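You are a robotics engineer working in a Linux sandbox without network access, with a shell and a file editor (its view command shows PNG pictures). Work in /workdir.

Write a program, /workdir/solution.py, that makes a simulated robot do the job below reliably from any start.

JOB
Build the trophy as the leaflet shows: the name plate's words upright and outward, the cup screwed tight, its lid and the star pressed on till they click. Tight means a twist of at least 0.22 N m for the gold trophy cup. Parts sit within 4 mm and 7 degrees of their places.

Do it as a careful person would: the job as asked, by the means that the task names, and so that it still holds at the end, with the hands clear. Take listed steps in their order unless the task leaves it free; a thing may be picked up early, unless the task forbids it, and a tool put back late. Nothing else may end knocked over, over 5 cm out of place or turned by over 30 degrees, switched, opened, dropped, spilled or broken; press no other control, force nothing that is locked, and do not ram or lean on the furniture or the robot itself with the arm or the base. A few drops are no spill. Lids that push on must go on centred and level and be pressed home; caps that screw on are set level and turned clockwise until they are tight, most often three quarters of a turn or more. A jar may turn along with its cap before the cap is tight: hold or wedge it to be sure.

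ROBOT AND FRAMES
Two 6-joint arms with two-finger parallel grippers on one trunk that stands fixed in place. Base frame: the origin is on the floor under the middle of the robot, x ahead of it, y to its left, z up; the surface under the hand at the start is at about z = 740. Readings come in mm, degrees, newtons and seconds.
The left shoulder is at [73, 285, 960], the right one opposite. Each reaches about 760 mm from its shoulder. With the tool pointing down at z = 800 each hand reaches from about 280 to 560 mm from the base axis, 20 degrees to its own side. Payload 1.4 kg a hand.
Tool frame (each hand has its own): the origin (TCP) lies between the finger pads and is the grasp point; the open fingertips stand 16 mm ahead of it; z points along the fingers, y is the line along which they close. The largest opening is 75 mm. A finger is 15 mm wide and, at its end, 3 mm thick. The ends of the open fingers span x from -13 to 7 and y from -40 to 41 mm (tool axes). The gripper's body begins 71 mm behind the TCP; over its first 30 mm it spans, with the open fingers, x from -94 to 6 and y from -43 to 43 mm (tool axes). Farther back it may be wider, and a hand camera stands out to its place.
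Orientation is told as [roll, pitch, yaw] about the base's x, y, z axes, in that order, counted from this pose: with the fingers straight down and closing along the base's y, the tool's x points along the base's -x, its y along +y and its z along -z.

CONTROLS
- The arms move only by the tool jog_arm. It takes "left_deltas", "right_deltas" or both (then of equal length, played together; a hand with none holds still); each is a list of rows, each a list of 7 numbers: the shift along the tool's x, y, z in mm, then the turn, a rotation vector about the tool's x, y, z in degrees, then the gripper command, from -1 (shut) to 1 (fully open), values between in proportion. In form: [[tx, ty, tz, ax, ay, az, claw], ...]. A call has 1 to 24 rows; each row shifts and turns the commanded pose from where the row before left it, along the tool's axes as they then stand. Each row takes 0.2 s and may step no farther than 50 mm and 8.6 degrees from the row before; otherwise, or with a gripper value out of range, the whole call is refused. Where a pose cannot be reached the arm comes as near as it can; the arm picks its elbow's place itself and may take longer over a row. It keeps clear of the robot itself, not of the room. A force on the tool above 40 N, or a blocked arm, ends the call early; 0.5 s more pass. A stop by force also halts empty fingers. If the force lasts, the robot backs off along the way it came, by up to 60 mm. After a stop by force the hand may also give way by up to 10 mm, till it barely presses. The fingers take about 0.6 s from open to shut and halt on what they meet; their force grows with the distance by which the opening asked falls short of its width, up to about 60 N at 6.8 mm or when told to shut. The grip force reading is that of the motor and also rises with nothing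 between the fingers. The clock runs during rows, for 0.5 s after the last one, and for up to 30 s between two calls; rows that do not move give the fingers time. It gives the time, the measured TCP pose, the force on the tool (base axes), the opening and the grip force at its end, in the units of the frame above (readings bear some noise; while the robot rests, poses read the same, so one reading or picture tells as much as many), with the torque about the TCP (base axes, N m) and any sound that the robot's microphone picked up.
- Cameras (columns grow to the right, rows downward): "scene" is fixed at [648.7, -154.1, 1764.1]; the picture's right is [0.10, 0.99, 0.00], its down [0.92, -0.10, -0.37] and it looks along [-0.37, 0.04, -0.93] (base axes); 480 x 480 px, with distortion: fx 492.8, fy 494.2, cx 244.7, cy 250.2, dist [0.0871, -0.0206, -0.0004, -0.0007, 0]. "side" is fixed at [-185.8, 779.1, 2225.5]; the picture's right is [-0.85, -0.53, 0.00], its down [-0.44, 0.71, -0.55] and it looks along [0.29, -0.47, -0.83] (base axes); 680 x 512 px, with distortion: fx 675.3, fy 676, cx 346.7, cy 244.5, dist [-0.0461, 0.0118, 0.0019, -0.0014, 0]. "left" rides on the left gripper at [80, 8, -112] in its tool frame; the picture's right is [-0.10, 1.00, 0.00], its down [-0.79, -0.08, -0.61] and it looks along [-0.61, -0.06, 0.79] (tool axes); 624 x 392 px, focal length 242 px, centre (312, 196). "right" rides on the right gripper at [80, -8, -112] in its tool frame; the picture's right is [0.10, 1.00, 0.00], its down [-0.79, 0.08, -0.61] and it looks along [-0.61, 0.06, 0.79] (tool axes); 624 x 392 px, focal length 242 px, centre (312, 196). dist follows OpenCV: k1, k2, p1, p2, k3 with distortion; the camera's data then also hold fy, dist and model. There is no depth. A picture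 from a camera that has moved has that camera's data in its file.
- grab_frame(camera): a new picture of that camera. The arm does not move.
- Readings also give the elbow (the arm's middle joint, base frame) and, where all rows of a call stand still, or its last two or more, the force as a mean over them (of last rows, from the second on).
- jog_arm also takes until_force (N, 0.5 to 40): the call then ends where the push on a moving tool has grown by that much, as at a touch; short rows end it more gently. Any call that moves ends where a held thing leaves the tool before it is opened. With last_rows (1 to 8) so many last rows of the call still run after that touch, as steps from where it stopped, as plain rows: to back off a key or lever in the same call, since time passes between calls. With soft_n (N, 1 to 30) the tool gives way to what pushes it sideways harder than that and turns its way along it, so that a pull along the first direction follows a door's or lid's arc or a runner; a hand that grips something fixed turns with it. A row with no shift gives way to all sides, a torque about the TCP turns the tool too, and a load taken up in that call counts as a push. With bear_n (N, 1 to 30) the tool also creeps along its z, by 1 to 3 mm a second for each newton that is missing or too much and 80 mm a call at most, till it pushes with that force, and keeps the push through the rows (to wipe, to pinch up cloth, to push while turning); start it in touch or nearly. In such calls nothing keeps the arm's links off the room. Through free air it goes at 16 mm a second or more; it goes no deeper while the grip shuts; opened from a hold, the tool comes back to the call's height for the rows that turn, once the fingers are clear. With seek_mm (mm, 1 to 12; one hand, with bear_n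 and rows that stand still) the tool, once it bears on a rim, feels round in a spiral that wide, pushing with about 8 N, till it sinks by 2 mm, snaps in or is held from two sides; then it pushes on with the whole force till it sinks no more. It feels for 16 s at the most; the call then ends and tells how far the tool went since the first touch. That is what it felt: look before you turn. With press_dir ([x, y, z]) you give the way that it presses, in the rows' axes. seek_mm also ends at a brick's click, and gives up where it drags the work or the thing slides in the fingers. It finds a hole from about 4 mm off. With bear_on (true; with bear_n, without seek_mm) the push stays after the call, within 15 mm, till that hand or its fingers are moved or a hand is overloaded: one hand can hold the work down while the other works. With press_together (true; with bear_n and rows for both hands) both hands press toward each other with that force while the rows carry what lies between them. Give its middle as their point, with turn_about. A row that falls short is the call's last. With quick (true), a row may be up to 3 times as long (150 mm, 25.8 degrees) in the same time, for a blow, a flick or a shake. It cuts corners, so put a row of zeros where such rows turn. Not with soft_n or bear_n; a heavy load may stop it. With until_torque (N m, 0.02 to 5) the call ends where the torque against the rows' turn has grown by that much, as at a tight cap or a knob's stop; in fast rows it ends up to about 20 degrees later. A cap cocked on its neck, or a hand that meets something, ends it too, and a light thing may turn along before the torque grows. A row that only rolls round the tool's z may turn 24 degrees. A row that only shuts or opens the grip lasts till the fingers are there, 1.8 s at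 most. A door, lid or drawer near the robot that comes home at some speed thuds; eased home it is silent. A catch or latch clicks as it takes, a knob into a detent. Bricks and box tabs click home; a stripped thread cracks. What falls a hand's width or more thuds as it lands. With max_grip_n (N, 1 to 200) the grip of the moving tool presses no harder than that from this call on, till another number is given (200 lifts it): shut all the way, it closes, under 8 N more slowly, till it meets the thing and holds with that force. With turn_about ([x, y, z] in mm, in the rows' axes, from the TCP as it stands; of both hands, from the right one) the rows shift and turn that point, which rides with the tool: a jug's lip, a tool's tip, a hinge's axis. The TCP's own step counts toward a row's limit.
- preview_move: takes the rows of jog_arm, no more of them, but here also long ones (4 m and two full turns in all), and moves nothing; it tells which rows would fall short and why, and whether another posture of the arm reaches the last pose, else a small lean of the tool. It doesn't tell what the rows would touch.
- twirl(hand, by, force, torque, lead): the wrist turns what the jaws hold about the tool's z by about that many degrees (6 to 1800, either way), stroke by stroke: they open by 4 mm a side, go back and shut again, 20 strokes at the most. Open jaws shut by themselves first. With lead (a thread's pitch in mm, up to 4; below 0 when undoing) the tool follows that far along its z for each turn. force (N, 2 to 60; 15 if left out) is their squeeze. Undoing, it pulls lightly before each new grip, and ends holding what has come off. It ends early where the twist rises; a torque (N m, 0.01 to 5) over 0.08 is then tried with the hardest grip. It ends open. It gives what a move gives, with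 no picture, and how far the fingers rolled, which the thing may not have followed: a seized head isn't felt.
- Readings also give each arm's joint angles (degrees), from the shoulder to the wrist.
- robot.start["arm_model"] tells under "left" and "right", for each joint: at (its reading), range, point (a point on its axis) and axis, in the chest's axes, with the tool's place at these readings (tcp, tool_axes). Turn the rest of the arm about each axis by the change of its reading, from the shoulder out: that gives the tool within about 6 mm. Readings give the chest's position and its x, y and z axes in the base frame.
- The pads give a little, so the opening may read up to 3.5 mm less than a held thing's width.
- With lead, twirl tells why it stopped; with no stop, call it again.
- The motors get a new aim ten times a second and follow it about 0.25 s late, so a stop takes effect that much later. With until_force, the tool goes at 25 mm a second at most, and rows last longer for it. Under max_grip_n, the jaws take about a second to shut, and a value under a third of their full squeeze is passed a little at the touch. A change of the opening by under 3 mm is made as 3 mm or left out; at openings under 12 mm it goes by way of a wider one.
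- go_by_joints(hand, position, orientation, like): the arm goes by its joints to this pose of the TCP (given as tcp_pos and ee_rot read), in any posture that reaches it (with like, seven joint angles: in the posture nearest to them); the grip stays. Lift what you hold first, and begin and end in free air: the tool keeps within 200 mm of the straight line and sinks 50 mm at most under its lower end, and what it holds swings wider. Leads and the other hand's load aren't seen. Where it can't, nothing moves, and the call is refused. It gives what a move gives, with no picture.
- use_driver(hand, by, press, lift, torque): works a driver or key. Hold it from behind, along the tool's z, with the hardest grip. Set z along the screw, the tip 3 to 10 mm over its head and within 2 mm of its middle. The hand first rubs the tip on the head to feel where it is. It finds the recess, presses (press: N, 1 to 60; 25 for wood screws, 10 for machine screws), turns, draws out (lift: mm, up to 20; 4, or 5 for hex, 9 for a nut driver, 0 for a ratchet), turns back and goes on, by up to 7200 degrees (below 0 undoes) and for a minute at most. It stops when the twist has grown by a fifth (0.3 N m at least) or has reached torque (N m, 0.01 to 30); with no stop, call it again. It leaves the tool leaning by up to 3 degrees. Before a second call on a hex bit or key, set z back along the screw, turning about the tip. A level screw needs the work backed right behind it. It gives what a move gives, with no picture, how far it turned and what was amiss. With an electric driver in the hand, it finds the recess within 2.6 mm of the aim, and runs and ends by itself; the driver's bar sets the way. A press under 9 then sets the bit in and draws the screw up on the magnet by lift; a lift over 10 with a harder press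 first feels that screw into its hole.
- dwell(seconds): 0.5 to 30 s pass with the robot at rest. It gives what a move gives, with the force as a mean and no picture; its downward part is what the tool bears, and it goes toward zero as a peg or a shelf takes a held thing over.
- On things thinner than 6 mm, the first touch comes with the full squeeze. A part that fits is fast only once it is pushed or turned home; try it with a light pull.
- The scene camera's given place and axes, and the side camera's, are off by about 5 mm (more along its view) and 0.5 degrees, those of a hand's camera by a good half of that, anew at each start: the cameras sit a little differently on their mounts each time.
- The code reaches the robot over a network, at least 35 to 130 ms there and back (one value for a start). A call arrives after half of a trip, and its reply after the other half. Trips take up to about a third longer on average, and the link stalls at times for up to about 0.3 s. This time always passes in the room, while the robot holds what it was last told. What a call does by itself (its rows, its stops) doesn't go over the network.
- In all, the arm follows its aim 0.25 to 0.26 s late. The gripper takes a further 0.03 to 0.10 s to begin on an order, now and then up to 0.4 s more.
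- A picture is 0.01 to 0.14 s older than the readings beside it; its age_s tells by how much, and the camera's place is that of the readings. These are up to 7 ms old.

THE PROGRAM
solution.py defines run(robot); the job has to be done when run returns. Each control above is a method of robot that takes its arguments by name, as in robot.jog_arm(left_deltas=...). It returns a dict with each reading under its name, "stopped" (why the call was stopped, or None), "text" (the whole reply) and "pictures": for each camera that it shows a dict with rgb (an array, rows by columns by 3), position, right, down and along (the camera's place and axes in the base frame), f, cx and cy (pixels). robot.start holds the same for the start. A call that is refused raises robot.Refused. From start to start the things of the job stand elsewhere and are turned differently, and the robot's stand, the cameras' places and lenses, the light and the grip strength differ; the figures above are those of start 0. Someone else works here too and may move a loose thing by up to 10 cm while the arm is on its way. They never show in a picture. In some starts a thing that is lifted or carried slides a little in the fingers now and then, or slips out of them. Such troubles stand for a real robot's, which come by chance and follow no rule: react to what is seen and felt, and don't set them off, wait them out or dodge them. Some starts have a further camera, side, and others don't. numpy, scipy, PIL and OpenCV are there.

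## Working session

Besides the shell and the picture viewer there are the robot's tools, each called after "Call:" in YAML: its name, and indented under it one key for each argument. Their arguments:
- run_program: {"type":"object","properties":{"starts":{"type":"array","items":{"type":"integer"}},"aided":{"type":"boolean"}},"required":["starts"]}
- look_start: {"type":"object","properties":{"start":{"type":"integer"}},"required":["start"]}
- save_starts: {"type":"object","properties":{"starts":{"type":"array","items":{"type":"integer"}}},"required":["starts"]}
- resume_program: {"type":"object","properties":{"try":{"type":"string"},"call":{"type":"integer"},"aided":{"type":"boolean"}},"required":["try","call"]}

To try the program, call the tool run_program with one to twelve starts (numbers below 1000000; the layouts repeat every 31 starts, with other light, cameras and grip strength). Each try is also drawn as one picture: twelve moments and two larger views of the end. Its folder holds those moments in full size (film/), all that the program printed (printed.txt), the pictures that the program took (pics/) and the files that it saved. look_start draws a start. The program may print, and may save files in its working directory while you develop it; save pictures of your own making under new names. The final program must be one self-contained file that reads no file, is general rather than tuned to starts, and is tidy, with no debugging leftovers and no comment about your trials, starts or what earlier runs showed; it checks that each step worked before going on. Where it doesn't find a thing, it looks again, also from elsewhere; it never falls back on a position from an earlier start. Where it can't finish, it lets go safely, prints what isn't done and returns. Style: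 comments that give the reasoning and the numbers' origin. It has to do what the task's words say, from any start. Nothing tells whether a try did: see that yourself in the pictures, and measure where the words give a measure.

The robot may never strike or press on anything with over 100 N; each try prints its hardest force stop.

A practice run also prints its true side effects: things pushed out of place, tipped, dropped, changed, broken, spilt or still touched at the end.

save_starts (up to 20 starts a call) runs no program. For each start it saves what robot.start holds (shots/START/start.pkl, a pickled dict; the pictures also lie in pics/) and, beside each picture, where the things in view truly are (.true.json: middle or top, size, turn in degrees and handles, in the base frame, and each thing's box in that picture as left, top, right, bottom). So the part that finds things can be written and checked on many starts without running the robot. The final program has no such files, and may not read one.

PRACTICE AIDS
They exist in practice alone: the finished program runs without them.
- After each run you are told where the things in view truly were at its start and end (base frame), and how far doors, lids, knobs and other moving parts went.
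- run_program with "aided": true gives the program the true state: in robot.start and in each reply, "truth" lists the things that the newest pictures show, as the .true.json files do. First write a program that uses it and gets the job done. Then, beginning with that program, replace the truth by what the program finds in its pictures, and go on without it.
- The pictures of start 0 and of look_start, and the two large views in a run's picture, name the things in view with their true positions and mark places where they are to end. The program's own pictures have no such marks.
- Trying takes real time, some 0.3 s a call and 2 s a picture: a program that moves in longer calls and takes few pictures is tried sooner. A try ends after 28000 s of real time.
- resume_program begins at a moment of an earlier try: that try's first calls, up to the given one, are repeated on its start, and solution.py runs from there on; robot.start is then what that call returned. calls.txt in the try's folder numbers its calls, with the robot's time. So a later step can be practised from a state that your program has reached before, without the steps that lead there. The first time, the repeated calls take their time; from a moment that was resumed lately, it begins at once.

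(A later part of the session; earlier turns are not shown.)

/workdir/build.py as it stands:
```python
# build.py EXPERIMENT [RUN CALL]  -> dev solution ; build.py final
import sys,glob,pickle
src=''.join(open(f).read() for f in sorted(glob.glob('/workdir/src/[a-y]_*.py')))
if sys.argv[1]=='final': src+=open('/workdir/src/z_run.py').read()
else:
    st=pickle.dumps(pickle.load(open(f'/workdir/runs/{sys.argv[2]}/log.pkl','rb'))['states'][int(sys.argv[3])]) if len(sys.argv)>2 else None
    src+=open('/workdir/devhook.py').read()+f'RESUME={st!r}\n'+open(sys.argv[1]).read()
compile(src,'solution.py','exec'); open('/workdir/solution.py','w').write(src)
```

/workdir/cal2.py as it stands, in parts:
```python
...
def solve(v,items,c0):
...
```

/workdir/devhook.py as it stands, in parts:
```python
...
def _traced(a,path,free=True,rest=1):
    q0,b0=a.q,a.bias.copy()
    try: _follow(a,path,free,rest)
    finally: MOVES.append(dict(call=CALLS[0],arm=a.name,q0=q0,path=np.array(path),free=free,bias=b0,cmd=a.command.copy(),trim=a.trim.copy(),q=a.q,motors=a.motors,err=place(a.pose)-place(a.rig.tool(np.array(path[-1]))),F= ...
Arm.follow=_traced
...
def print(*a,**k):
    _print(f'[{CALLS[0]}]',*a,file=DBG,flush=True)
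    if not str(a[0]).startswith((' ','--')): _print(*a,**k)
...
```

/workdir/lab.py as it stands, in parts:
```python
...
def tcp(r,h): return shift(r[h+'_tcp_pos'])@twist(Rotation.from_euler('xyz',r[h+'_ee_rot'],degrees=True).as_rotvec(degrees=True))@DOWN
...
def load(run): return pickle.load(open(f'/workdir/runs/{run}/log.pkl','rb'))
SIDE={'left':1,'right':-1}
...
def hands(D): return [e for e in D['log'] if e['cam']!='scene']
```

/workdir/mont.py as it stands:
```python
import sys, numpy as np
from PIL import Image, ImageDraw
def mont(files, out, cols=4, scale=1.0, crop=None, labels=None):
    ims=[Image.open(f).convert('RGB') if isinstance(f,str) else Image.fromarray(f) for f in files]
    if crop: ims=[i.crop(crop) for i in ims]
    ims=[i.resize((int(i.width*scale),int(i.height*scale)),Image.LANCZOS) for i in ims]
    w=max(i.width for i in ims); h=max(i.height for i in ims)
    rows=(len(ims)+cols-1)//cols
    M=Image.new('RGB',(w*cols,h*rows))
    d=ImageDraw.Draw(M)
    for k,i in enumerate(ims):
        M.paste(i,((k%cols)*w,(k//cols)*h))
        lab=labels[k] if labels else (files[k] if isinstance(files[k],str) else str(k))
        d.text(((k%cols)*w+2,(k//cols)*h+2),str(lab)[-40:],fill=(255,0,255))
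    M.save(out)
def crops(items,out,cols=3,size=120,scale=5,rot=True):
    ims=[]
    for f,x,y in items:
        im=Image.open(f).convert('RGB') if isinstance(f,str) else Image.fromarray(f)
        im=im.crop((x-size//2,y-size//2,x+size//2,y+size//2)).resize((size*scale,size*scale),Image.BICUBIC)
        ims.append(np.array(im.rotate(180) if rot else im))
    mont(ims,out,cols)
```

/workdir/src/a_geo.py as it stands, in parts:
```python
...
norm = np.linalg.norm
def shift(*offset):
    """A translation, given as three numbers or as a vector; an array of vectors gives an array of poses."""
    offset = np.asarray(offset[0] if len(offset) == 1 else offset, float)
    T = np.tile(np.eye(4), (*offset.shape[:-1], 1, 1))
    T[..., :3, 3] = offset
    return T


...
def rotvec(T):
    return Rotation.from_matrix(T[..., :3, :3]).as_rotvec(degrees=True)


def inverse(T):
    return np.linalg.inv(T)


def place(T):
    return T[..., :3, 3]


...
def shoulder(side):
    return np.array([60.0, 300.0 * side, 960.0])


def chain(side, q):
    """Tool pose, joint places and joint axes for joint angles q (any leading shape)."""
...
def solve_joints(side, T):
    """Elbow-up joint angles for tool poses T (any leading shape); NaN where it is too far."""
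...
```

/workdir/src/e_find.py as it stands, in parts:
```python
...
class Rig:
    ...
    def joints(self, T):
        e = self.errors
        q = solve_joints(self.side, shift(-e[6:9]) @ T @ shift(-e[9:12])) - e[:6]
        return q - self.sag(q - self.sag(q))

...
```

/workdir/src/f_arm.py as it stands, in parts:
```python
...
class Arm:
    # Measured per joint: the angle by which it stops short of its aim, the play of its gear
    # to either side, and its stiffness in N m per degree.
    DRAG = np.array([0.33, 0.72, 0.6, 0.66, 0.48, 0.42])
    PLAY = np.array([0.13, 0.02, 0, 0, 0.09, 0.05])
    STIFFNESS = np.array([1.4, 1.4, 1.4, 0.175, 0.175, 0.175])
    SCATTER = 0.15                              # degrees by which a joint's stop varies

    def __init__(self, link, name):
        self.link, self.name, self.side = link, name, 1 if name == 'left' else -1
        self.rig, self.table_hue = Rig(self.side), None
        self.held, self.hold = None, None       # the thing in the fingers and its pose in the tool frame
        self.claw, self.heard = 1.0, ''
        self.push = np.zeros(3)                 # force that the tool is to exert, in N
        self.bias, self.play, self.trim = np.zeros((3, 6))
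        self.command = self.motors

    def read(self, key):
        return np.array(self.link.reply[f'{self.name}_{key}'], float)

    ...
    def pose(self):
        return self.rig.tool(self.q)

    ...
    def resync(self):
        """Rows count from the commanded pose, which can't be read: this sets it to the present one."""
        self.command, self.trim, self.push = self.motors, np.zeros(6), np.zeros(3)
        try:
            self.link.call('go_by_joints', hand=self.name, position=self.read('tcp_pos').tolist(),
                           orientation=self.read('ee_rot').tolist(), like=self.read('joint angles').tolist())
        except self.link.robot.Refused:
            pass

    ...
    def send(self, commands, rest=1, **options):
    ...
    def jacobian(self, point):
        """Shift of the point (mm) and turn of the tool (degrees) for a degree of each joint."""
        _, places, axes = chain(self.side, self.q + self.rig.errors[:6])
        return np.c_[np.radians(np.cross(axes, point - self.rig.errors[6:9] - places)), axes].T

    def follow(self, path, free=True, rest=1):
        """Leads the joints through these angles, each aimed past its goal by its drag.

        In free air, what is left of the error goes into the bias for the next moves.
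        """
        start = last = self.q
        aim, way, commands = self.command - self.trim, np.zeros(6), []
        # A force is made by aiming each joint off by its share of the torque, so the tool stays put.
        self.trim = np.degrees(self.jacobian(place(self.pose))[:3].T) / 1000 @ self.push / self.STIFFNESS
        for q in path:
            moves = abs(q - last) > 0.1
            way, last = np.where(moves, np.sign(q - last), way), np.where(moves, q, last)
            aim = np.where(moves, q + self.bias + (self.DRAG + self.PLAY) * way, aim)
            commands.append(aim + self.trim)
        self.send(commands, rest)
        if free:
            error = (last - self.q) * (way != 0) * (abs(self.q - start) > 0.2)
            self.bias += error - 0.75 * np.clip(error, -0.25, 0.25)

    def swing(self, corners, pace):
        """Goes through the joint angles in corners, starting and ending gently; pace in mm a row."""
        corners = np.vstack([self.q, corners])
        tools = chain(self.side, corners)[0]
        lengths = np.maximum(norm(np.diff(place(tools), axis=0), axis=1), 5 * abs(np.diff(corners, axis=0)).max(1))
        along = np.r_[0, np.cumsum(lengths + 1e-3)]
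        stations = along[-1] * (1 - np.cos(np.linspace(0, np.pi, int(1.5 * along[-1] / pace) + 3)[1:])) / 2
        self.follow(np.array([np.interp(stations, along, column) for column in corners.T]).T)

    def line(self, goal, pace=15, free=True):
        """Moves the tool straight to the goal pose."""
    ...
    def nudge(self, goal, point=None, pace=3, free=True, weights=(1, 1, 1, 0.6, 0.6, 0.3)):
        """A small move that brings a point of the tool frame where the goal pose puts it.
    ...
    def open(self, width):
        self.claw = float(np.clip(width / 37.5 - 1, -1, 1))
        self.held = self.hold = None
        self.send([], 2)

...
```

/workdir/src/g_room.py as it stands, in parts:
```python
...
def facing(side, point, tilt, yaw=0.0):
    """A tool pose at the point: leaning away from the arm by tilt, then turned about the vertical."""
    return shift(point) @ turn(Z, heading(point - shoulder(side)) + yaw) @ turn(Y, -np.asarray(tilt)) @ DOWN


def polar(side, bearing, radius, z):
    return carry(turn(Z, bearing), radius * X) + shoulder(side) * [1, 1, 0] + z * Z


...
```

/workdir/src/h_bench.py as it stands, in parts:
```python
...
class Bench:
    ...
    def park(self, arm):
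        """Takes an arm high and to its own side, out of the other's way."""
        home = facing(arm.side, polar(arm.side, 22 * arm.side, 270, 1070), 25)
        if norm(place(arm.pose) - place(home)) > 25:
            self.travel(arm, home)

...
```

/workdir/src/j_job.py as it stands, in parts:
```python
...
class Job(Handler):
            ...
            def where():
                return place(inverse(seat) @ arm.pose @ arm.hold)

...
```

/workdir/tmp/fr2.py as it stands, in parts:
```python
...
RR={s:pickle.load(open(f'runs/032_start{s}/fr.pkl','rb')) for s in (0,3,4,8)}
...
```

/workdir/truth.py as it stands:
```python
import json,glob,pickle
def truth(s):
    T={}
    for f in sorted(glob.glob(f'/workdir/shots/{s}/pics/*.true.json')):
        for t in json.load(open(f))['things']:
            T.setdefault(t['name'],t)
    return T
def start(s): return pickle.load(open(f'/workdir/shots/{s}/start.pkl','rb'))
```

View /workdir/tmp/m.png

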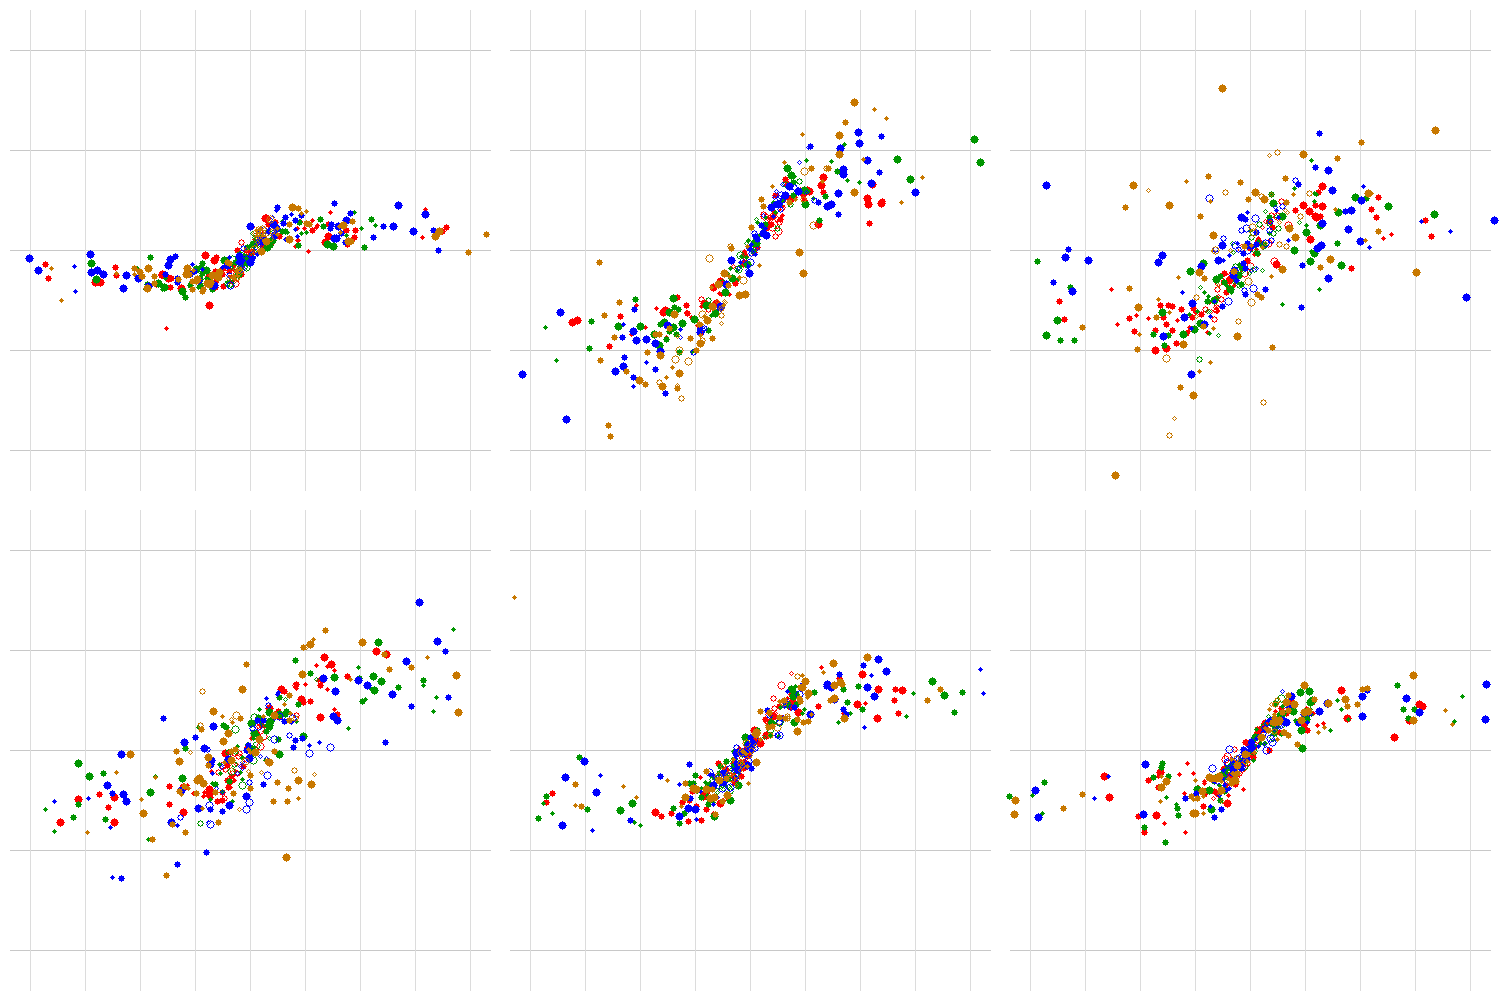

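```bash
cd /workdir; export OMP_NUM_THREADS=1 OPENBLAS_NUM_THREADS=1; cat > tmp/t1.py <<'E'
exec(open('/workdir/lab.py').read())
for run in ('031_start3','031_start8'):
  D=load(run)
  for e in hands(D)[::2]:
    h=e['cam']; r=e['r']; ja=np.array(r[h+'_joint angles'])[[0,1,3,4,5,6]]; q=solve_joints(SIDE[h],tcp(r,h)); T=chain(SIDE[h],ja)[0]
    print(h,ja,q-ja,place(tcp(r,h))-place(T),rotvec(tcp(r,h)@inverse(T)))
E
python tmp/t1.py; ls runs | tail -12
```

```text
left [32.1  4.7 95.1 80.3 90.5 -0.6] [ 0.08  0.06 -0.04  0.08  0.    0.08] [-0.32 -0.28 -0.02] [ 0.05  0.08 -0.  ]
left [ 10.2  10.8  94.5  74.3  90.2 -53. ] [-0.02  0.01 -0.04  0.05 -0.04 -0.02] [-0.05  0.01  0.11] [-0.03  0.03 -0.  ]
left [31.9 21.5 81.3 54.1 90.1  0. ] [ 0.04  0.05 -0.07  0.03  0.02  0.04] [ 0.03 -0.34  0.04] [ 0. -0.  0.]
left [50.2 17.5 85.8 75.9 89.8 53.8] [-0.    0.12 -0.13  0.07  0.03 -0.  ] [ 0.24 -0.15 -0.1 ] [ 0.06  0.02 -0.  ]
left [26.7 22.7 84.6 63.6 72.3 66.8] [ 0.03 -0.   -0.07  0.03  0.01 -0.05] [ 0.02 -0.18  0.32] [-0.01 -0.05 -0.07]
left [31.5  5.9 79.  74.  90.  -0.2] [-0.05 -0.05 -0.04 -0.01  0.01 -0.04] [0.25 0.27 0.49] [-0.03 -0.1   0.02]
right [53.6 23.9 77.  72.8 89.7  9.1] [ 0.04  0.06 -0.02  0.03 -0.02 -0.01] [-0.25  0.13 -0.27] [-0.05  0.05  0.05]
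right [ 59.   13.2  90.8  66.1 122.6  37.5] [-0.03  0.09 -0.03  0.02 -0.01  0.02] [ 0.16 -0.01 -0.34] [-0.05  0.04 -0.04]
right [  6.2  13.1  91.1  67.3  57.3 -38. ] [-0.06  0.09 -0.1   0.11 -0.03 -0.03] [ 0.12 -0.26 -0.  ] [ 0.01  0.08 -0.03]
right [13.3 26.6 73.3 73.6 90.4 -8.8] [ 0.03  0.03  0.    0.04 -0.09 -0.02] [-0.26  0.37 -0.21] [0.06 0.09 0.06]
right [27.7 22.8 83.7 64.8 72.3 67.2] [-0.02  0.04 -0.11  0.09  0.01 -0.07] [ 0.15 -0.09  0.22] [-0.01 -0.01  0.05]
right [40.8 41.7 55.8 50.4 90.3  3.3] [ 0.02 -0.03  0.12 -0.04 -0.02  0.03] [-0.4   0.06 -0.4 ] [-0.01  0.06  0.01]
right [ -3.8   2.7 123.6  21.6  88.5  -1.1] [ 0.06 -0.04 -0.02 -0.02  0.04  0.05] [0.23 0.28 0.39] [-0.01 -0.08 -0.  ]
right [  7.6  18.2  92.1  70.   95.1 -80.1] [ 0.07 -0.02  0.09 -0.08  0.03 -0.05] [ 0.    0.32 -0.22] [-0.03 -0.02  0.11]
right [-11.7  23.5  95.5  62.9  89.2  81.2] [-0.03  0.02 -0.   -0.07 -0.03  0.04] [ 0.3  -0.17 -0.08] [ 0.02 -0.06 -0.07]
left [ 33.5  62.5  57.1  23.4 133.2  41.9] [ 0.04 -0.03  0.1  -0.07  0.01 -0.  ] [-0.27 -0.25 -0.17] [ 0.01 -0.   -0.03]
left [59.8 58.3 65.2  2.  88.8  0. ] [ 0.01 -0.02 -0.02  0.03  0.01  0.01] [-0.1  -0.07  0.21] [-0. -0.  0.]
left [59.3 60.9 64.4  1.3 88.5  1.2] [ 0.02 -0.03  0.03 -0.05  0.02  0.  ] [-0.1  -0.15  0.26] [-0.04 -0.03  0.  ]
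left [59.2 58.5 69.4 -0.9 87.8  0.4] [ 0.03 -0.04  0.03 -0.02  0.   -0.02] [-0.27 -0.12  0.19] [-0.01 -0.02 -0.04]
left [59.5 58.2 69.9 -0.9 88.7  0.8] [ 0.02  0.04 -0.02  0.05 -0.05  0.  ] [-0.41 -0.03 -0.46] [ 0.05  0.06 -0.06]
left [51.1  4.7 94.9 80.4 89.3  0.1] [-0.04  0.08 -0.02  0.04 -0.   -0.04] [ 0.15  0.17 -0.23] [0.08 0.06 0.  ]
left [ 29.6  11.3  93.9  74.9  90.1 -53.4] [-0.06  0.05 -0.07 -0.01 -0.02 -0.06] [0.46 0.05 0.05] [-0.04 -0.03  0.  ]
left [51.3 21.2 81.8 53.6 90.1  0.2] [ 0.03 -0.05  0.02  0.03 -0.01  0.01] [-0.32  0.03  0.23] [-0.01  0.01 -0.02]
left [69.5 17.8 85.2 76.1 90.  54. ] [-0.05 -0.05  0.02 -0.07  0.01 -0.05] [ 0.38 -0.05  0.17] [-0.09 -0.05 -0.  ]
left [46.2 22.5 84.6 63.8 72.7 67. ] [ 0.02  0.05  0.04 -0.04 -0.04  0.04] [-0.17 -0.16 -0.44] [0.01 0.07 0.02]
left [50.7  5.6 78.8 73.8 89.9 -0.3] [-0.05  0.08 -0.03  0.06 -0.03 -0.03] [ 0.18  0.15 -0.31] [0.07 0.08 0.02]
right [36.6 24.1 76.4 72.7 89.6  9. ] [ 0.01 -0.04 -0.03  0.02 -0.02  0.05] [-0.07  0.17  0.37] [ 0.05 -0.02 -0.03]
right [ 42.1  13.5  90.5  66.6 122.7  37.8] [ 0.07 -0.01 -0.06  0.    0.03  0.04] [0.02 0.46 0.37] [ 0.05 -0.08  0.03]
right [-10.7  13.3  91.   66.8  57.6 -38. ] [ 0.04  0.01  0.11 -0.11  0.   -0.01] [-0.01  0.25 -0.51] [-0.    0.    0.05]
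right [-3.4 26.5 73.3 74.1 90.2 -8.6] [-0.05 -0.02 -0.03  0.05 -0.01 -0.01] [-0.13 -0.31  0.25] [ 0.01  0.   -0.05]
right [10.8 22.6 83.8 64.6 72.6 67. ] [-0.02  0.09 -0.17  0.08 -0.03  0.02] [0.43 0.03 0.24] [ 0.03  0.01 -0.03]
right [ 47.3  10.8 101.4  67.3  95.2 -68.4] [-0.02  0.09 -0.08 -0.01  0.05 -0.04] [ 0.45  0.12 -0.06] [-0.04 -0.04  0.02]
right [ 18.8   7.6 117.   53.7  88.5  67.2] [-0.03  0.02 -0.03 -0.04 -0.   -0.09] [ 0.34 -0.07  0.03] [ 0.02 -0.05  0.06]
left [ 39.2  58.7  55.5  36.7 121.8  51.7] [-0.04  0.03 -0.03 -0.   -0.02 -0.  ] [ 0.27  0.25 -0.13] [-0.01  0.01  0.03]
left [ 63.6  25.6 115.5  -6.   89.9   1.9] [ 0.07 -0.05 -0.01  0.02  0.06  0.06] [-0.38 -0.27  0.36] [-0.03 -0.01  0.01]
left [ 63.2  27.3 116.8  -8.9  90.3   3.2] [-0.02  0.05  0.01  0.06 -0.05 -0.01] [-0.18  0.37 -0.64] [ 0.1   0.08 -0.02]
left [ 63.4  27.7 116.1  -8.2  90.8   2.9] [ 0.02 -0.02 -0.03  0.02  0.01 -0.03] [ 0.01 -0.19  0.27] [-0.01 -0.04 -0.03]
left [ 62.5  27.7 116.1  -8.7  89.2   3. ] [-0.04  0.06 -0.1   0.12  0.    0.03] [ 0.3   0.04 -0.18] [0.06 0.05 0.06]
029_start4
029_start8
030_start3
030_start4
030_start8
031_start3
031_start4
031_start8
032_start0
032_start3
032_start4
032_start8
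```

```bash
cd /workdir; export OMP_NUM_THREADS=1 OPENBLAS_NUM_THREADS=1; cat > tmp/t1.py <<'E'
__name__='x'; exec(open('/workdir/tmp/fr2.py').read())
for s,rad in ((4,660),(8,560)):
  R=[r for r in RR[s] if r['radius']==rad]
  for r in R[:30]:
    e=chain(1,r['c1'])[0]; m=chain(1,r['m1'])[0]
    print(r['n'],r['rest'],r['c1'][1:4].round(1),'dc',(r['c1']-r['c0'])[1:4],'dm',(r['m1']-r['m0'])[1:4],'lag',(r['c1']-r['m1'])[1:4],'F',r['F'],'T',r['T'], '' if r['m2'] is None else (r['m2']-r['m1'])[1:4])
E
python tmp/t1.py
```

```text
1 0 [47.6 37.6 24.9] dc [ 1.35 -0.28  0.58] dm [ 1.29 -0.31  0.32] lag [ 0.89 -0.07 -0.16] F [-1.82  0.39 -0.29] T [-0.02 -0.01 -0.03] [ 0.17 -0.33  0.25]
2 1 [47.6 38.1 23.9] dc [ 0.    0.47 -1.02] dm [ 0.08  1.63 -2.02] lag [ 0.65 -0.91  0.59] F [1.8 0.  1.5] T [-0.01  0.   -0.01] 
2 0 [48.2 37.5 23.7] dc [ 0.62 -0.61 -0.15] dm [ 0.36 -0.79  0.23] lag [ 0.9  -0.73  0.22] F [-5.3  1.3 -1.2] T [-0.04 -0.08  0.01] 
4 1 [49.3 37.5 23.5] dc [ 1.08  0.06 -0.24] dm [ 0.42  0.32 -0.49] lag [ 1.56 -1.    0.47] F [-0.27  0.18  0.39] T [0.01 0.03 0.02] [-0.02  0.05 -0.04]
1 0 [47.3 37.5 21.8] dc [-1.99  0.   -1.7 ] dm [-0.05  0.45 -1.4 ] lag [-0.36 -1.5   0.2 ] F [-2.8  0.5 -2.1] T [-0.03  0.   -0.01] 
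1 1 [46.9 37.5 22.2] dc [-0.34  0.    0.46] dm [-0.14 -0.03  0.1 ] lag [-0.56 -1.48  0.57] F [-1.9  0.1 -2.2] T [ 0.02 -0.05 -0.03] 
4 0 [46.9 37.5 26. ] dc [0.   0.   3.78] dm [-0.11 -1.12  4.09] lag [-0.45 -0.35  0.26] F [-0.18 -0.15 -0.67] T [-0.06  0.01  0.01] [ 0.15 -0.3   0.16]
2 1 [47.3 39.3 25.9] dc [ 0.33  1.77 -0.16] dm [-0.12  1.45 -0.14] lag [-0.15  0.27  0.07] F [ 3.1 -0.8  1.3] T [-0.03  0.01 -0.01] 
2 0 [47.9 39.3 26.8] dc [0.6  0.   0.95] dm [0.24 0.11 0.77] lag [0.21 0.16 0.25] F [-3.7  0.4 -1.1] T [-0.02 -0.05  0.03] 
4 1 [47.  39.5 26.4] dc [-0.9   0.25 -0.38] dm [-0.17  0.28 -0.21] lag [-0.52  0.14  0.09] F [ 2.01 -0.18  0.78] T [0.01 0.   0.01] [-0.04  0.07 -0.03]
2 0 [46.2 39.5 26.9] dc [-0.72  0.    0.47] dm [ 0.01 -0.1   0.28] lag [-1.21  0.17  0.3 ] F [ 3.4 -0.7  1.1] T [0.01 0.   0.01] 
2 1 [45.4 39.5 24.3] dc [-0.85  0.   -2.65] dm [-0.41 -0.19 -1.36] lag [-1.65  0.35 -0.98] F [ 0.2  0.1 -0.5] T [-0.01 -0.01 -0.01] 
2 0 [44.  37.2 24.3] dc [-1.36 -2.32  0.  ] dm [-1.76 -2.41 -0.6 ] lag [-1.25  0.44 -0.38] F [ 0.14 -0.14 -0.67] T [-0.01 -0.01  0.02] [-0.01  0.04 -0.04]
2 1 [44.  36.3 24.9] dc [ 0.   -0.89  0.61] dm [-0.1  -0.84  0.55] lag [-1.15  0.34 -0.28] F [ 2.9 -0.1  1.3] T [-0.02  0.02  0.  ] 
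1 0 [44.  37.8 22.4] dc [ 0.    1.46 -2.43] dm [ 0.12  0.01 -1.11] lag [-1.26  1.79 -1.6 ] F [ 4.5 -0.7  2.2] T [-0.01  0.04 -0.04] 
2 1 [44.  37.9 21.5] dc [ 0.    0.1  -0.94] dm [-0.2   1.82 -2.21] lag [-1.07  0.07 -0.33] F [ 2.12 -0.42  0.9 ] T [ 0.    0.05 -0.01] [-0.04  0.07 -0.03]
2 0 [43.2 37.5 21.5] dc [-0.79 -0.36  0.  ] dm [-0.41 -0.53 -0.15] lag [-1.41  0.17 -0.15] F [ 0.3 -0.2  0.7] T [ 0.    0.01 -0.03] 
2 1 [41.6 37.5 19.7] dc [-1.69  0.   -1.77] dm [-1.45 -0.03 -1.34] lag [-1.65  0.2  -0.57] F [ 4.3 -1.3  1.6] T [0.01 0.1  0.  ] 
2 0 [40.8 37.2 20.8] dc [-0.78 -0.37  1.09] dm [-1.13  0.05  0.34] lag [-1.3  -0.22  0.18] F [ 0.1  -0.28 -0.62] T [ 0.04 -0.05 -0.03] [-0.05  0.04 -0.09]
1 1 [41.5 37.  21.4] dc [ 0.74 -0.14  0.55] dm [ 0.07 -0.25  0.65] lag [-0.58 -0.15  0.18] F [ 0.1 -0.4 -0.3] T [ 0.   -0.01  0.02] 
1 0 [41.3 36.8 22.1] dc [-0.23 -0.25  0.73] dm [-0.16 -0.1   0.51] lag [-0.65 -0.3   0.4 ] F [2.9 0.6 0.2] T [ 0.01 -0.03 -0.01] 
4 1 [43.2 36.8 20.5] dc [ 1.9   0.   -1.62] dm [ 0.34 -0.32 -0.53] lag [ 0.91  0.02 -0.68] F [-1.41  0.41 -0.2 ] T [-0.01 -0.01 -0.02] [ 0.04 -0.04  0.  ]
4 0 [43.2 38.3 20.5] dc [0.   1.54 0.  ] dm [ 0.28  1.61 -0.7 ] lag [0.59 0.   0.01] F [-0.7 -0.1 -1.3] T [-0.04  0.01 -0.03] 
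2 1 [42.6 39.7 21.7] dc [-0.57  1.38  1.21] dm [-0.06  2.69  0.5 ] lag [ 0.08 -1.31  0.72] F [-3.9 -0.5 -1.4] T [-0.02 -0.05 -0.04] 
1 0 [43.4 38.2 21.7] dc [ 0.8  -1.48  0.  ] dm [-0.04 -0.13 -0.36] lag [ 0.93 -2.66  1.08] F [-0.13  0.3  -0.06] T [ 0.02  0.03 -0.03] [ 0.04 -0.03 -0.  ]
4 1 [42.7 36.5 19.9] dc [-0.71 -1.72 -1.82] dm [ 0.02 -3.51 -1.24] lag [ 0.16 -0.84  0.5 ] F [ 1.2 -1.   0.7] T [0. 0. 0.] 
1 0 [42.7 36.5 21. ] dc [0.   0.   1.09] dm [-0.2   0.38  0.45] lag [ 0.36 -1.22  1.14] F [ 4.8 -0.2  1.8] T [0.01 0.04 0.01] 
1 1 [42.7 36.5 22. ] dc [0.   0.   1.01] dm [-0.12  0.91  0.62] lag [ 0.49 -2.13  1.53] F [ 0.54 -0.26  0.19] T [ 0.03 -0.03 -0.01] [-0.01 -0.04  0.04]
4 0 [42.5 35.3 22. ] dc [-0.18 -1.21 -0.02] dm [ 0.   -2.78  1.39] lag [ 0.31 -0.52  0.07] F [-2.5  1.  -2.4] T [0.02 0.   0.02] 
2 1 [42.6 35.  22.6] dc [ 0.03 -0.31  0.63] dm [-0.07  0.42 -0.15] lag [ 0.41 -1.25  0.86] F [1.2 0.1 1.8] T [-0.01 -0.01 -0.01] 
4 0 [25.6 50.2 39.8] dc [-3.83 -3.69  0.1 ] dm [-1.36 -4.54  0.11] lag [-1.81  0.59 -0.56] F [ 0.32  0.24 -0.6 ] T [ 0.01 -0.03  0.  ] [-0.05  0.03 -0.08]
2 1 [27.3 50.7 38.5] dc [ 1.64  0.47 -1.23] dm [ 0.04  0.89 -1.33] lag [-0.16  0.14 -0.37] F [-1.6 -0.5 -1.8] T [ 0.04 -0.02  0.  ] 
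1 0 [27.3 50.9 39.5] dc [0.   0.22 0.95] dm [-0.13  0.28  0.16] lag [-0.03  0.07  0.42] F [ 0.9 -1.2  1.3] T [0.03 0.   0.03] 
4 1 [27.3 50.9 37.1] dc [ 0.    0.   -2.38] dm [ 0.18 -0.57 -0.81] lag [-0.21  0.64 -1.14] F [-1.22  0.02 -0.73] T [ 0.02 -0.03  0.03] [-0.13  0.2  -0.18]
4 0 [27.  49.7 40.6] dc [-0.22 -1.26  3.52] dm [-0.08 -0.67  2.01] lag [-0.23 -0.15  0.54] F [-0.2 -0.3 -0.7] T [ 0.03 -0.02 -0.02] 
4 1 [27.1 50.  40.6] dc [0.11 0.37 0.  ] dm [ 0.19 -0.81  1.09] lag [-0.31  1.02 -0.54] F [-0.3  0.1  0.6] T [0.02 0.   0.01] 
4 0 [25.3 51.5 40. ] dc [-1.89  1.46 -0.68] dm [-0.66  1.49 -0.65] lag [-1.53  0.99 -0.58] F [1.93 0.14 0.91] T [ 0.01  0.   -0.04] [-0.01 -0.    0.02]
4 1 [25.3 50.7 41.3] dc [ 0.   -0.75  1.36] dm [-0.32 -0.04  0.9 ] lag [-1.2   0.29 -0.13] F [ 0.7  0.3 -0.7] T [-0.03  0.01 -0.03] 
2 0 [26.6 50.7 41.3] dc [1.3 0.  0. ] dm [-0.05  0.48 -0.22] lag [ 0.15 -0.19  0.09] F [-3.1 -0.5 -2. ] T [-0.01 -0.07 -0.02] 
4 1 [28.5 52.6 41.3] dc [1.99 1.84 0.  ] dm [1.76 1.48 0.3 ] lag [ 0.38  0.17 -0.2 ] F [-1.43 -0.06 -0.87] T [ 0.02 -0.01 -0.03] [-0.09  0.15 -0.15]
2 0 [28.5 52.6 41. ] dc [ 0.    0.   -0.28] dm [ 0.1   0.02 -0.34] lag [0.37 0.01 0.  ] F [0.5 0.2 0.9] T [ 0.05 -0.02 -0.06] 
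2 1 [30.4 53.3 41. ] dc [1.84 0.75 0.  ] dm [1.66 0.07 0.2 ] lag [ 0.56  0.69 -0.2 ] F [0.2 0.3 0.4] T [-0.01  0.   -0.01] 
2 0 [30.9 53.3 40. ] dc [ 0.48  0.   -1.  ] dm [ 0.54  0.33 -0.43] lag [ 0.49  0.36 -0.77] F [-1.07  0.37 -0.3 ] T [-0.03  0.03 -0.01] [-0.01 -0.    0.02]
1 1 [30.9 56.3 37.6] dc [ 0.    3.   -2.43] dm [ 0.33  2.78 -2.64] lag [ 0.18  0.58 -0.58] F [ 2.4 -0.7  1.3] T [-0.04  0.05 -0.03] 
1 0 [28.2 58.2 37.6] dc [-2.7   1.88  0.  ] dm [-0.25  0.45  0.13] lag [-2.27  2.   -0.71] F [ 3.2 -1.2  2.3] T [ 0.01 -0.02  0.02] 
1 1 [27.6 57.3 37.6] dc [-0.53 -0.88  0.  ] dm [-1.23  0.39 -0.26] lag [-1.56  0.73 -0.44] F [ 1.38 -0.45  0.44] T [-0.02  0.03  0.  ] [-0.11  0.22 -0.21]
2 0 [27.6 57.3 37.1] dc [ 0.    0.   -0.52] dm [-0.13 -0.08 -0.08] lag [-1.32  0.59 -0.66] F [ 0.7 -1.  -0.4] T [-0.02 -0.04  0.03] 
4 1 [26.  57.1 37.3] dc [-1.66 -0.16  0.22] dm [-1.41 -0.21  0.11] lag [-1.57  0.63 -0.56] F [ 0.7  0.2 -0.3] T [-0.04 -0.01  0.01] 
2 0 [26.  53.5 40.3] dc [ 0.   -3.63  3.03] dm [-0.35 -3.56  2.7 ] lag [-1.22  0.57 -0.23] F [-0.25  0.28 -1.06] T [ 0.   -0.02  0.02] [-0.1   0.14 -0.13]
1 1 [25.9 53.2 40.3] dc [-0.1  -0.32  0.  ] dm [ 0.03 -0.75  0.49] lag [-1.24  0.86 -0.59] F [ 0.2 -0.3 -1. ] T [ 0.03 -0.02  0.04] 
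4 0 [27.1 50.4 40.3] dc [ 1.27 -2.83  0.  ] dm [-0.16 -2.09 -0.6 ] lag [0.19 0.12 0.01] F [-3.5  1.3 -2.4] T [-0.03  0.03 -0.04] 
4 1 [25.1 52.5 38.4] dc [-2.08  2.11 -1.99] dm [-0.37  1.14 -0.94] lag [-1.52  1.09 -1.04] F [ 2.43 -0.32  1.24] T [0.02 0.01 0.05] [-0.22  0.32 -0.2 ]
4 0 [27.8 56.3 41.6] dc [2.73 3.85 3.2 ] dm [0.69 4.12 2.  ] lag [0.74 0.51 0.37] F [0.4 0.  0.8] T [-0.02 -0.03 -0.01] 
2 1 [27.8 56.9 41.6] dc [0.   0.59 0.07] dm [0.37 0.08 0.56] lag [ 0.36  1.01 -0.13] F [-1.1  0.2  0. ] T [-0.02 -0.02  0.  ] 
4 0 [27.7 58.1 43.5] dc [-0.1   1.14  1.86] dm [0.03 1.57 1.71] lag [0.24 0.57 0.02] F [-0.37  0.19 -0.11] T [-0.02  0.02  0.05] [ 0.12 -0.18  0.15]
4 1 [29.3 57.  43.5] dc [ 1.65 -1.08  0.  ] dm [ 0.96 -0.06 -0.21] lag [ 0.81 -0.28  0.07] F [-1.9  1.1 -1.9] T [-0.01 -0.03  0.01] 
1 0 [29.3 57.  43.7] dc [0.   0.   0.19] dm [-0.1   0.21 -0.12] lag [ 0.91 -0.49  0.38] F [-1.1 -0.3  0.5] T [0.03 0.03 0.  ] 
2 1 [28.5 57.1 43.9] dc [-0.89  0.16  0.25] dm [ 0.08 -0.41  0.56] lag [-0.06  0.08  0.07] F [-1.36 -0.05 -0.83] T [ 0.02 -0.03 -0.07] [ 0.04 -0.08  0.04]
2 0 [28.5 57.  44.1] dc [ 0.   -0.11  0.19] dm [-0.12  0.12  0.05] lag [ 0.02 -0.07  0.17] F [-1.4  0.2 -1.6] T [ 0.    0.03 -0.02] 
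1 1 [28.3 56.5 43.2] dc [-0.14 -0.53 -0.97] dm [ 0.19 -1.6   0.16] lag [-0.3   1.   -0.97] F [-2.4  1.2 -2.1] T [-0.02 -0.06  0.  ] 
```

```bash
cd /workdir; cat > x4.py <<'E'
def experiment(b):
    for a in b.arms: a.resync(); a.open(75)
    for a in b.arms: b.park(a)
    a=b.arms[0]; I=np.eye(6)
    q0=a.rig.joints(facing(1,polar(1,-8,350,950),10)); a.swing([q0],30)
    for j in (0,1,2,3):
        for wig in (0,1):
            a.send([a.command+1.5*I[j]],1); out=[]
            for k in range(18):
                c=a.command+0.06*I[j]
                a.send([c+wig*1.5*(-1)**k*I[5]],1); out.append((a.command-a.motors)[j])
            print('j',j+1,wig,np.round(out,2))
E
python build.py x4.py
```

```text
(no output)
```

Call:
run_program:
  starts: [0]

```text
start 0: the program ran to its end; ended at 159 s after 159 calls; force stops 0; side effects: none; picture: runs/033_start0/film.png
truly, at the start (base frame, mm): trophy base middle [336.0, -165.0, 824.0], turned -98.0 degrees; silver name plate middle [467.0, 98.0, 763.0], turned -94.0 degrees; white marble drum middle [492.0, -93.0, 749.0], turned -76.0 degrees; gold column dish middle [357.0, -427.0, 746.0], turned -138.0 degrees; blue column middle [388.0, -14.0, 775.0], turned -54.0 degrees; silver column top middle [494.0, -198.0, 748.0], turned 39.0 degrees; gold cup stem middle [370.0, 119.0, 754.0], turned 31.0 degrees; gold trophy cup middle [231.0, -478.0, 769.0], turned -164.0 degrees; gold cup lid middle [263.0, -345.0, 755.0], turned -144.0 degrees; red star middle [226.0, 285.0, 746.0], turned -9.0 degrees; parts stand middle [466.0, 73.0, 747.0], turned -94.0 degrees; leaflet middle [663.0, -20.0, 873.0], turned -90.0 degrees
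truly, at the end (base frame, mm): trophy base middle [336.0, -165.0, 824.0], turned -98.0 degrees; silver name plate middle [467.0, 98.0, 763.0], turned -94.0 degrees; white marble drum middle [492.0, -93.0, 749.0], turned -76.0 degrees; gold column dish middle [357.0, -427.0, 746.0], turned -138.0 degrees; blue column middle [388.0, -14.0, 775.0], turned -54.0 degrees; silver column top middle [494.0, -198.0, 748.0], turned 39.0 degrees; gold cup stem middle [370.0, 119.0, 754.0], turned 31.0 degrees; gold trophy cup middle [231.0, -478.0, 769.0], turned -164.0 degrees; gold cup lid middle [263.0, -345.0, 755.0], turned -144.0 degrees; red star middle [226.0, 285.0, 746.0], turned -9.0 degrees; parts stand middle [466.0, 73.0, 747.0], turned -94.0 degrees; leaflet middle [663.0, -20.0, 873.0], turned -90.0 degrees; stock carton middle [710.0, 420.0, 785.0], turned -97.0 degrees
j 1 0 [0.25 0.24 0.28 0.24 0.23 0.28 0.1  0.15 0.21 0.17 0.23 0.27 0.26 0.19 0.25 0.22 0.27 0.1 ]
j 1 1 [-0.07 -0.03  0.06  0.05  0.08  0.09  0.18  0.11  0.15  0.16  0.19  0.24  0.31  0.23  0.3   0.23  0.26  0.23]
j 2 0 [0.72 0.78 0.84 0.89 0.95 1.01 1.07 0.48 0.53 0.58 0.64 0.7  0.78 0.84 0.88 0.96 0.92 0.98]
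j 2 1 [0.95 1.   0.98 1.02 0.85 0.9  0.99 1.06 0.83 0.87 0.95 0.99 0.66 0.7  0.81 0.83 0.91 0.96]
j 3 0 [ 0.18  0.22  0.07  0.08  0.14 -0.25 -0.19 -0.15 -0.12 -0.18 -0.21 -0.17 -0.26 -0.16 -0.1  -0.06 -0.14 -0.12]
j 3 1 [-0.04  0.11  0.18 -0.25 -0.19 -0.11 -0.11  0.09  0.04  0.14  0.17  0.21  0.21 -0.02  0.17  0.03  0.04  0.11]
j 4 0 [-0.04  0.03  0.14  0.21  0.23  0.32  0.38 -0.    0.06  0.12  0.19  0.25  0.33  0.4   0.46  0.24  0.31  0.38]
j 4 1 [0.46 0.42 0.41 0.39 0.48 0.2  0.29 0.37 0.43 0.49 0.23 0.3  0.39 0.44 0.48 0.5  0.57 0.63]
```

```bash
cd /workdir; python - <<'E'
import re
s=open('src/f_arm.py').read()
a=s.index('    def follow(self'); b=s.index('    def swing(self')
s=s[:a]+'''    def follow(self, path, free=True, rest=1):
        """Leads the joints through these angles, each aimed past its goal by its drag.

        In free air, part of what is left of the error goes into the bias for the next moves.
        """
        start = last = self.q
        J, way, commands = self.jacobian(place(self.pose)), np.zeros(6), []
        # A force is made by aiming each joint off by its share of the torque, so the tool stays put.
        trim = np.degrees(J[:3].T) / 1000 @ self.push / self.STIFFNESS
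        for q in path:
            moves = abs(q - last) > 0.1
            way, last = np.where(moves, np.sign(q - last), way), np.where(moves, q, last)
            reach = norm((place(chain(self.side, q)[0]) - shoulder(self.side))[:2])
            aim = last + (self.DRAG + self.DRAG_PER_MM * reach + self.PLAY) * way
            commands.append(np.where(way, aim, self.motors) + self.bias + trim)
        self.send(commands, rest)
        if free:
            # Near full stretch the robot lets the elbow stray where that hardly moves the tool: not counted.
            J = self.jacobian(place(self.pose)) * np.array([1, 1, 1, 4, 4, 4])[:, None]
            error = np.linalg.solve(J.T @ J + 2 * np.eye(6), J.T @ J @ (last - self.q))
            self.bias += 0.3 * np.clip(error, -0.8, 0.8) * (abs(self.q - start) > 0.2)

'''+s[b:]
s=s.replace("DRAG = np.array([0.33, 0.72, 0.6, 0.66, 0.48, 0.42])","DRAG = np.array([0.24, 0.4, 0.48, 0.5, 0.46, 0.39])\n    DRAG_PER_MM = np.array([0, 0.001, 0, 0, 0, 0])      # the shoulder's grows with the reach")
s=s.replace("self.bias, self.play, self.trim = np.zeros((3, 6))","self.bias, self.play = np.zeros((2, 6))")
s=s.replace("self.command, self.trim, self.push = self.motors, np.zeros(6), np.zeros(3)","self.command, self.push = self.motors, np.zeros(3)")
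open('src/f_arm.py','w').write(s)
s=open('devhook.py').read().replace("trim=a.trim.copy(),","trim=a.push.copy(),"); open('devhook.py','w').write(s)
E
cat > x4.py <<'E'
def experiment(b):
    rng=np.random.default_rng(1); R=[]
    for a in b.arms: a.resync(); a.open(75)
    for a in b.arms: b.park(a)
    a=b.arms[0]
    for radius,z,tilt in ((290,950,0),(420,1000,20),(560,1080,50),(640,1080,65)):
        T0=facing(1,polar(1,-8,radius,z),tilt); a.swing([a.rig.joints(T0)],30); E=[]
        for k in range(12):
            G=shift(rng.uniform(-12,12,3))@T0; a.line(G,pace=rng.choice([3,6,15])); e=[norm(place(a.pose)-place(G))]
            for i in range(3):
                a.nudge(G); e.append(norm(place(a.pose)-place(G)))
            e.append(norm(rotvec(a.pose@inverse(G))))
            G=shift(0,0,-8)@a.pose; a.line(G,pace=2.5,free=False); d=place(a.pose)-place(G); e+=[norm(d[:2]),abs(d[2])]
            E.append(e)
        E=np.array(E); print(radius,'rms',np.sqrt((E**2).mean(0)),'max',E.max(0),a.bias)
E
python build.py x4.py
```

```text
(no output)
```

Call:
run_program:
  starts: [4,8]

```text
start 4: the program ran to its end; ended at 261 s after 193 calls; force stops 0; side effects: none; picture: runs/034_start4/film.png
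truly, at the start (base frame, mm): trophy base middle [280.0, -112.0, 824.0], turned -68.0 degrees; silver name plate middle [452.0, 154.0, 763.0], turned -88.0 degrees; white marble drum middle [384.0, 172.0, 749.0], turned 93.0 degrees; gold column dish middle [462.0, -328.0, 746.0], turned -117.0 degrees; blue column middle [265.0, 433.0, 775.0], turned 2.0 degrees; silver column top middle [451.0, -88.0, 748.0], turned 149.0 degrees; gold cup stem middle [216.0, 178.0, 754.0], turned -50.0 degrees; gold trophy cup middle [401.0, -167.0, 769.0], turned -88.0 degrees; gold cup lid middle [330.0, 5.0, 755.0], turned 27.0 degrees; red star middle [468.0, 3.0, 746.0], turned 60.0 degrees; parts stand middle [454.0, 129.0, 747.0], turned -88.0 degrees; leaflet middle [646.0, -21.0, 873.0], turned -88.0 degrees
truly, at the end (base frame, mm): trophy base middle [280.0, -112.0, 824.0], turned -68.0 degrees; silver name plate middle [452.0, 154.0, 763.0], turned -88.0 degrees; white marble drum middle [384.0, 172.0, 749.0], turned 93.0 degrees; gold column dish middle [462.0, -328.0, 746.0], turned -117.0 degrees; blue column middle [265.0, 433.0, 775.0], turned 2.0 degrees; silver column top middle [451.0, -88.0, 748.0], turned 149.0 degrees; gold cup stem middle [216.0, 178.0, 754.0], turned -50.0 degrees; gold trophy cup middle [401.0, -167.0, 769.0], turned -88.0 degrees; gold cup lid middle [330.0, 5.0, 755.0], turned 27.0 degrees; red star middle [468.0, 3.0, 746.0], turned 60.0 degrees; leaflet middle [646.0, -21.0, 873.0], turned -88.0 degrees; parts stand middle [454.0, 129.0, 747.0], turned -88.0 degrees
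290 rms [1.46 0.92 0.64 0.62 0.89 0.47 1.05] max [2.1  1.78 0.93 1.05 1.53 0.91 1.98] [ 0.03 -0.09 -0.12  0.12  0.05  0.04]
420 rms [0.93 0.87 0.8  0.83 0.62 0.6  0.75] max [1.59 1.83 1.51 2.04 1.   1.71 1.46] [ 0.04 -0.3   0.11 -0.13  0.06  0.09]
560 rms [1.89 2.89 2.36 1.43 0.55 0.68 1.65] max [3.28 6.77 5.36 3.09 0.8  1.39 2.75] [ 0.07 -0.52  0.32 -0.05  0.11 -0.03]
640 rms [1.54 2.11 1.55 1.09 0.53 0.71 2.01] max [2.91 4.75 2.8  2.29 0.69 1.73 3.74] [ 0.06 -0.55  0.34 -0.09  0.11  0.05]

start 8: the program ran to its end; ended at 291 s after 213 calls; force stops 0; side effects: none; picture: runs/034_start8/film.png
truly, at the start (base frame, mm): trophy base middle [316.0, -122.0, 824.0], turned 13.0 degrees; silver name plate middle [580.0, 2.0, 763.0], turned -71.0 degrees; white marble drum middle [336.0, 79.0, 749.0], turned 4.0 degrees; gold column dish middle [489.0, -349.0, 746.0], turned -119.0 degrees; blue column middle [456.0, 321.0, 775.0], turned 109.0 degrees; silver column top middle [361.0, -422.0, 748.0], turned -136.0 degrees; gold cup stem middle [448.0, -67.0, 754.0], turned 97.0 degrees; gold trophy cup middle [464.0, -247.0, 769.0], turned 40.0 degrees; gold cup lid middle [614.0, -383.0, 755.0], turned -8.0 degrees; red star middle [567.0, -265.0, 746.0], turned -158.0 degrees; parts stand middle [589.0, -21.0, 747.0], turned -71.0 degrees
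truly, at the end (base frame, mm): trophy base middle [316.0, -122.0, 824.0], turned 13.0 degrees; silver name plate middle [580.0, 2.0, 763.0], turned -71.0 degrees; white marble drum middle [336.0, 79.0, 749.0], turned 4.0 degrees; gold column dish middle [489.0, -349.0, 746.0], turned -119.0 degrees; blue column middle [456.0, 321.0, 775.0], turned 109.0 degrees; silver column top middle [361.0, -422.0, 748.0], turned -136.0 degrees; gold cup stem middle [448.0, -67.0, 754.0], turned 97.0 degrees; gold trophy cup middle [464.0, -247.0, 769.0], turned 40.0 degrees; gold cup lid middle [614.0, -383.0, 755.0], turned -8.0 degrees; red star middle [567.0, -265.0, 746.0], turned -158.0 degrees; stock carton middle [810.0, 420.0, 785.0], turned -97.0 degrees; parts stand middle [589.0, -21.0, 747.0], turned -71.0 degrees; leaflet middle [788.0, -131.0, 873.0], turned -88.0 degrees
290 rms [1.17 0.88 0.66 0.61 0.59 0.63 0.77] max [2.09 1.25 0.9  0.93 1.15 1.42 1.8 ] [-0.03 -0.11 -0.19  0.04  0.01  0.05]
420 rms [1.42 1.35 1.06 1.01 0.77 0.46 1.15] max [2.16 2.83 2.01 2.14 1.3  0.88 1.69] [ 0.08 -0.26  0.02  0.08  0.01  0.06]
560 rms [2.42 4.44 1.53 1.72 0.67 0.42 1.64] max [ 3.95 10.4   2.67  4.01  1.17  0.62  3.42] [ 0.08 -0.6   0.06  0.01  0.08  0.1 ]
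640 rms [3.3  3.37 3.53 3.55 0.55 0.53 1.59] max [6.9  7.52 9.58 7.19 0.86 1.   2.88] [ 0.05 -0.48  0.15 -0.16  0.11  0.  ]
```

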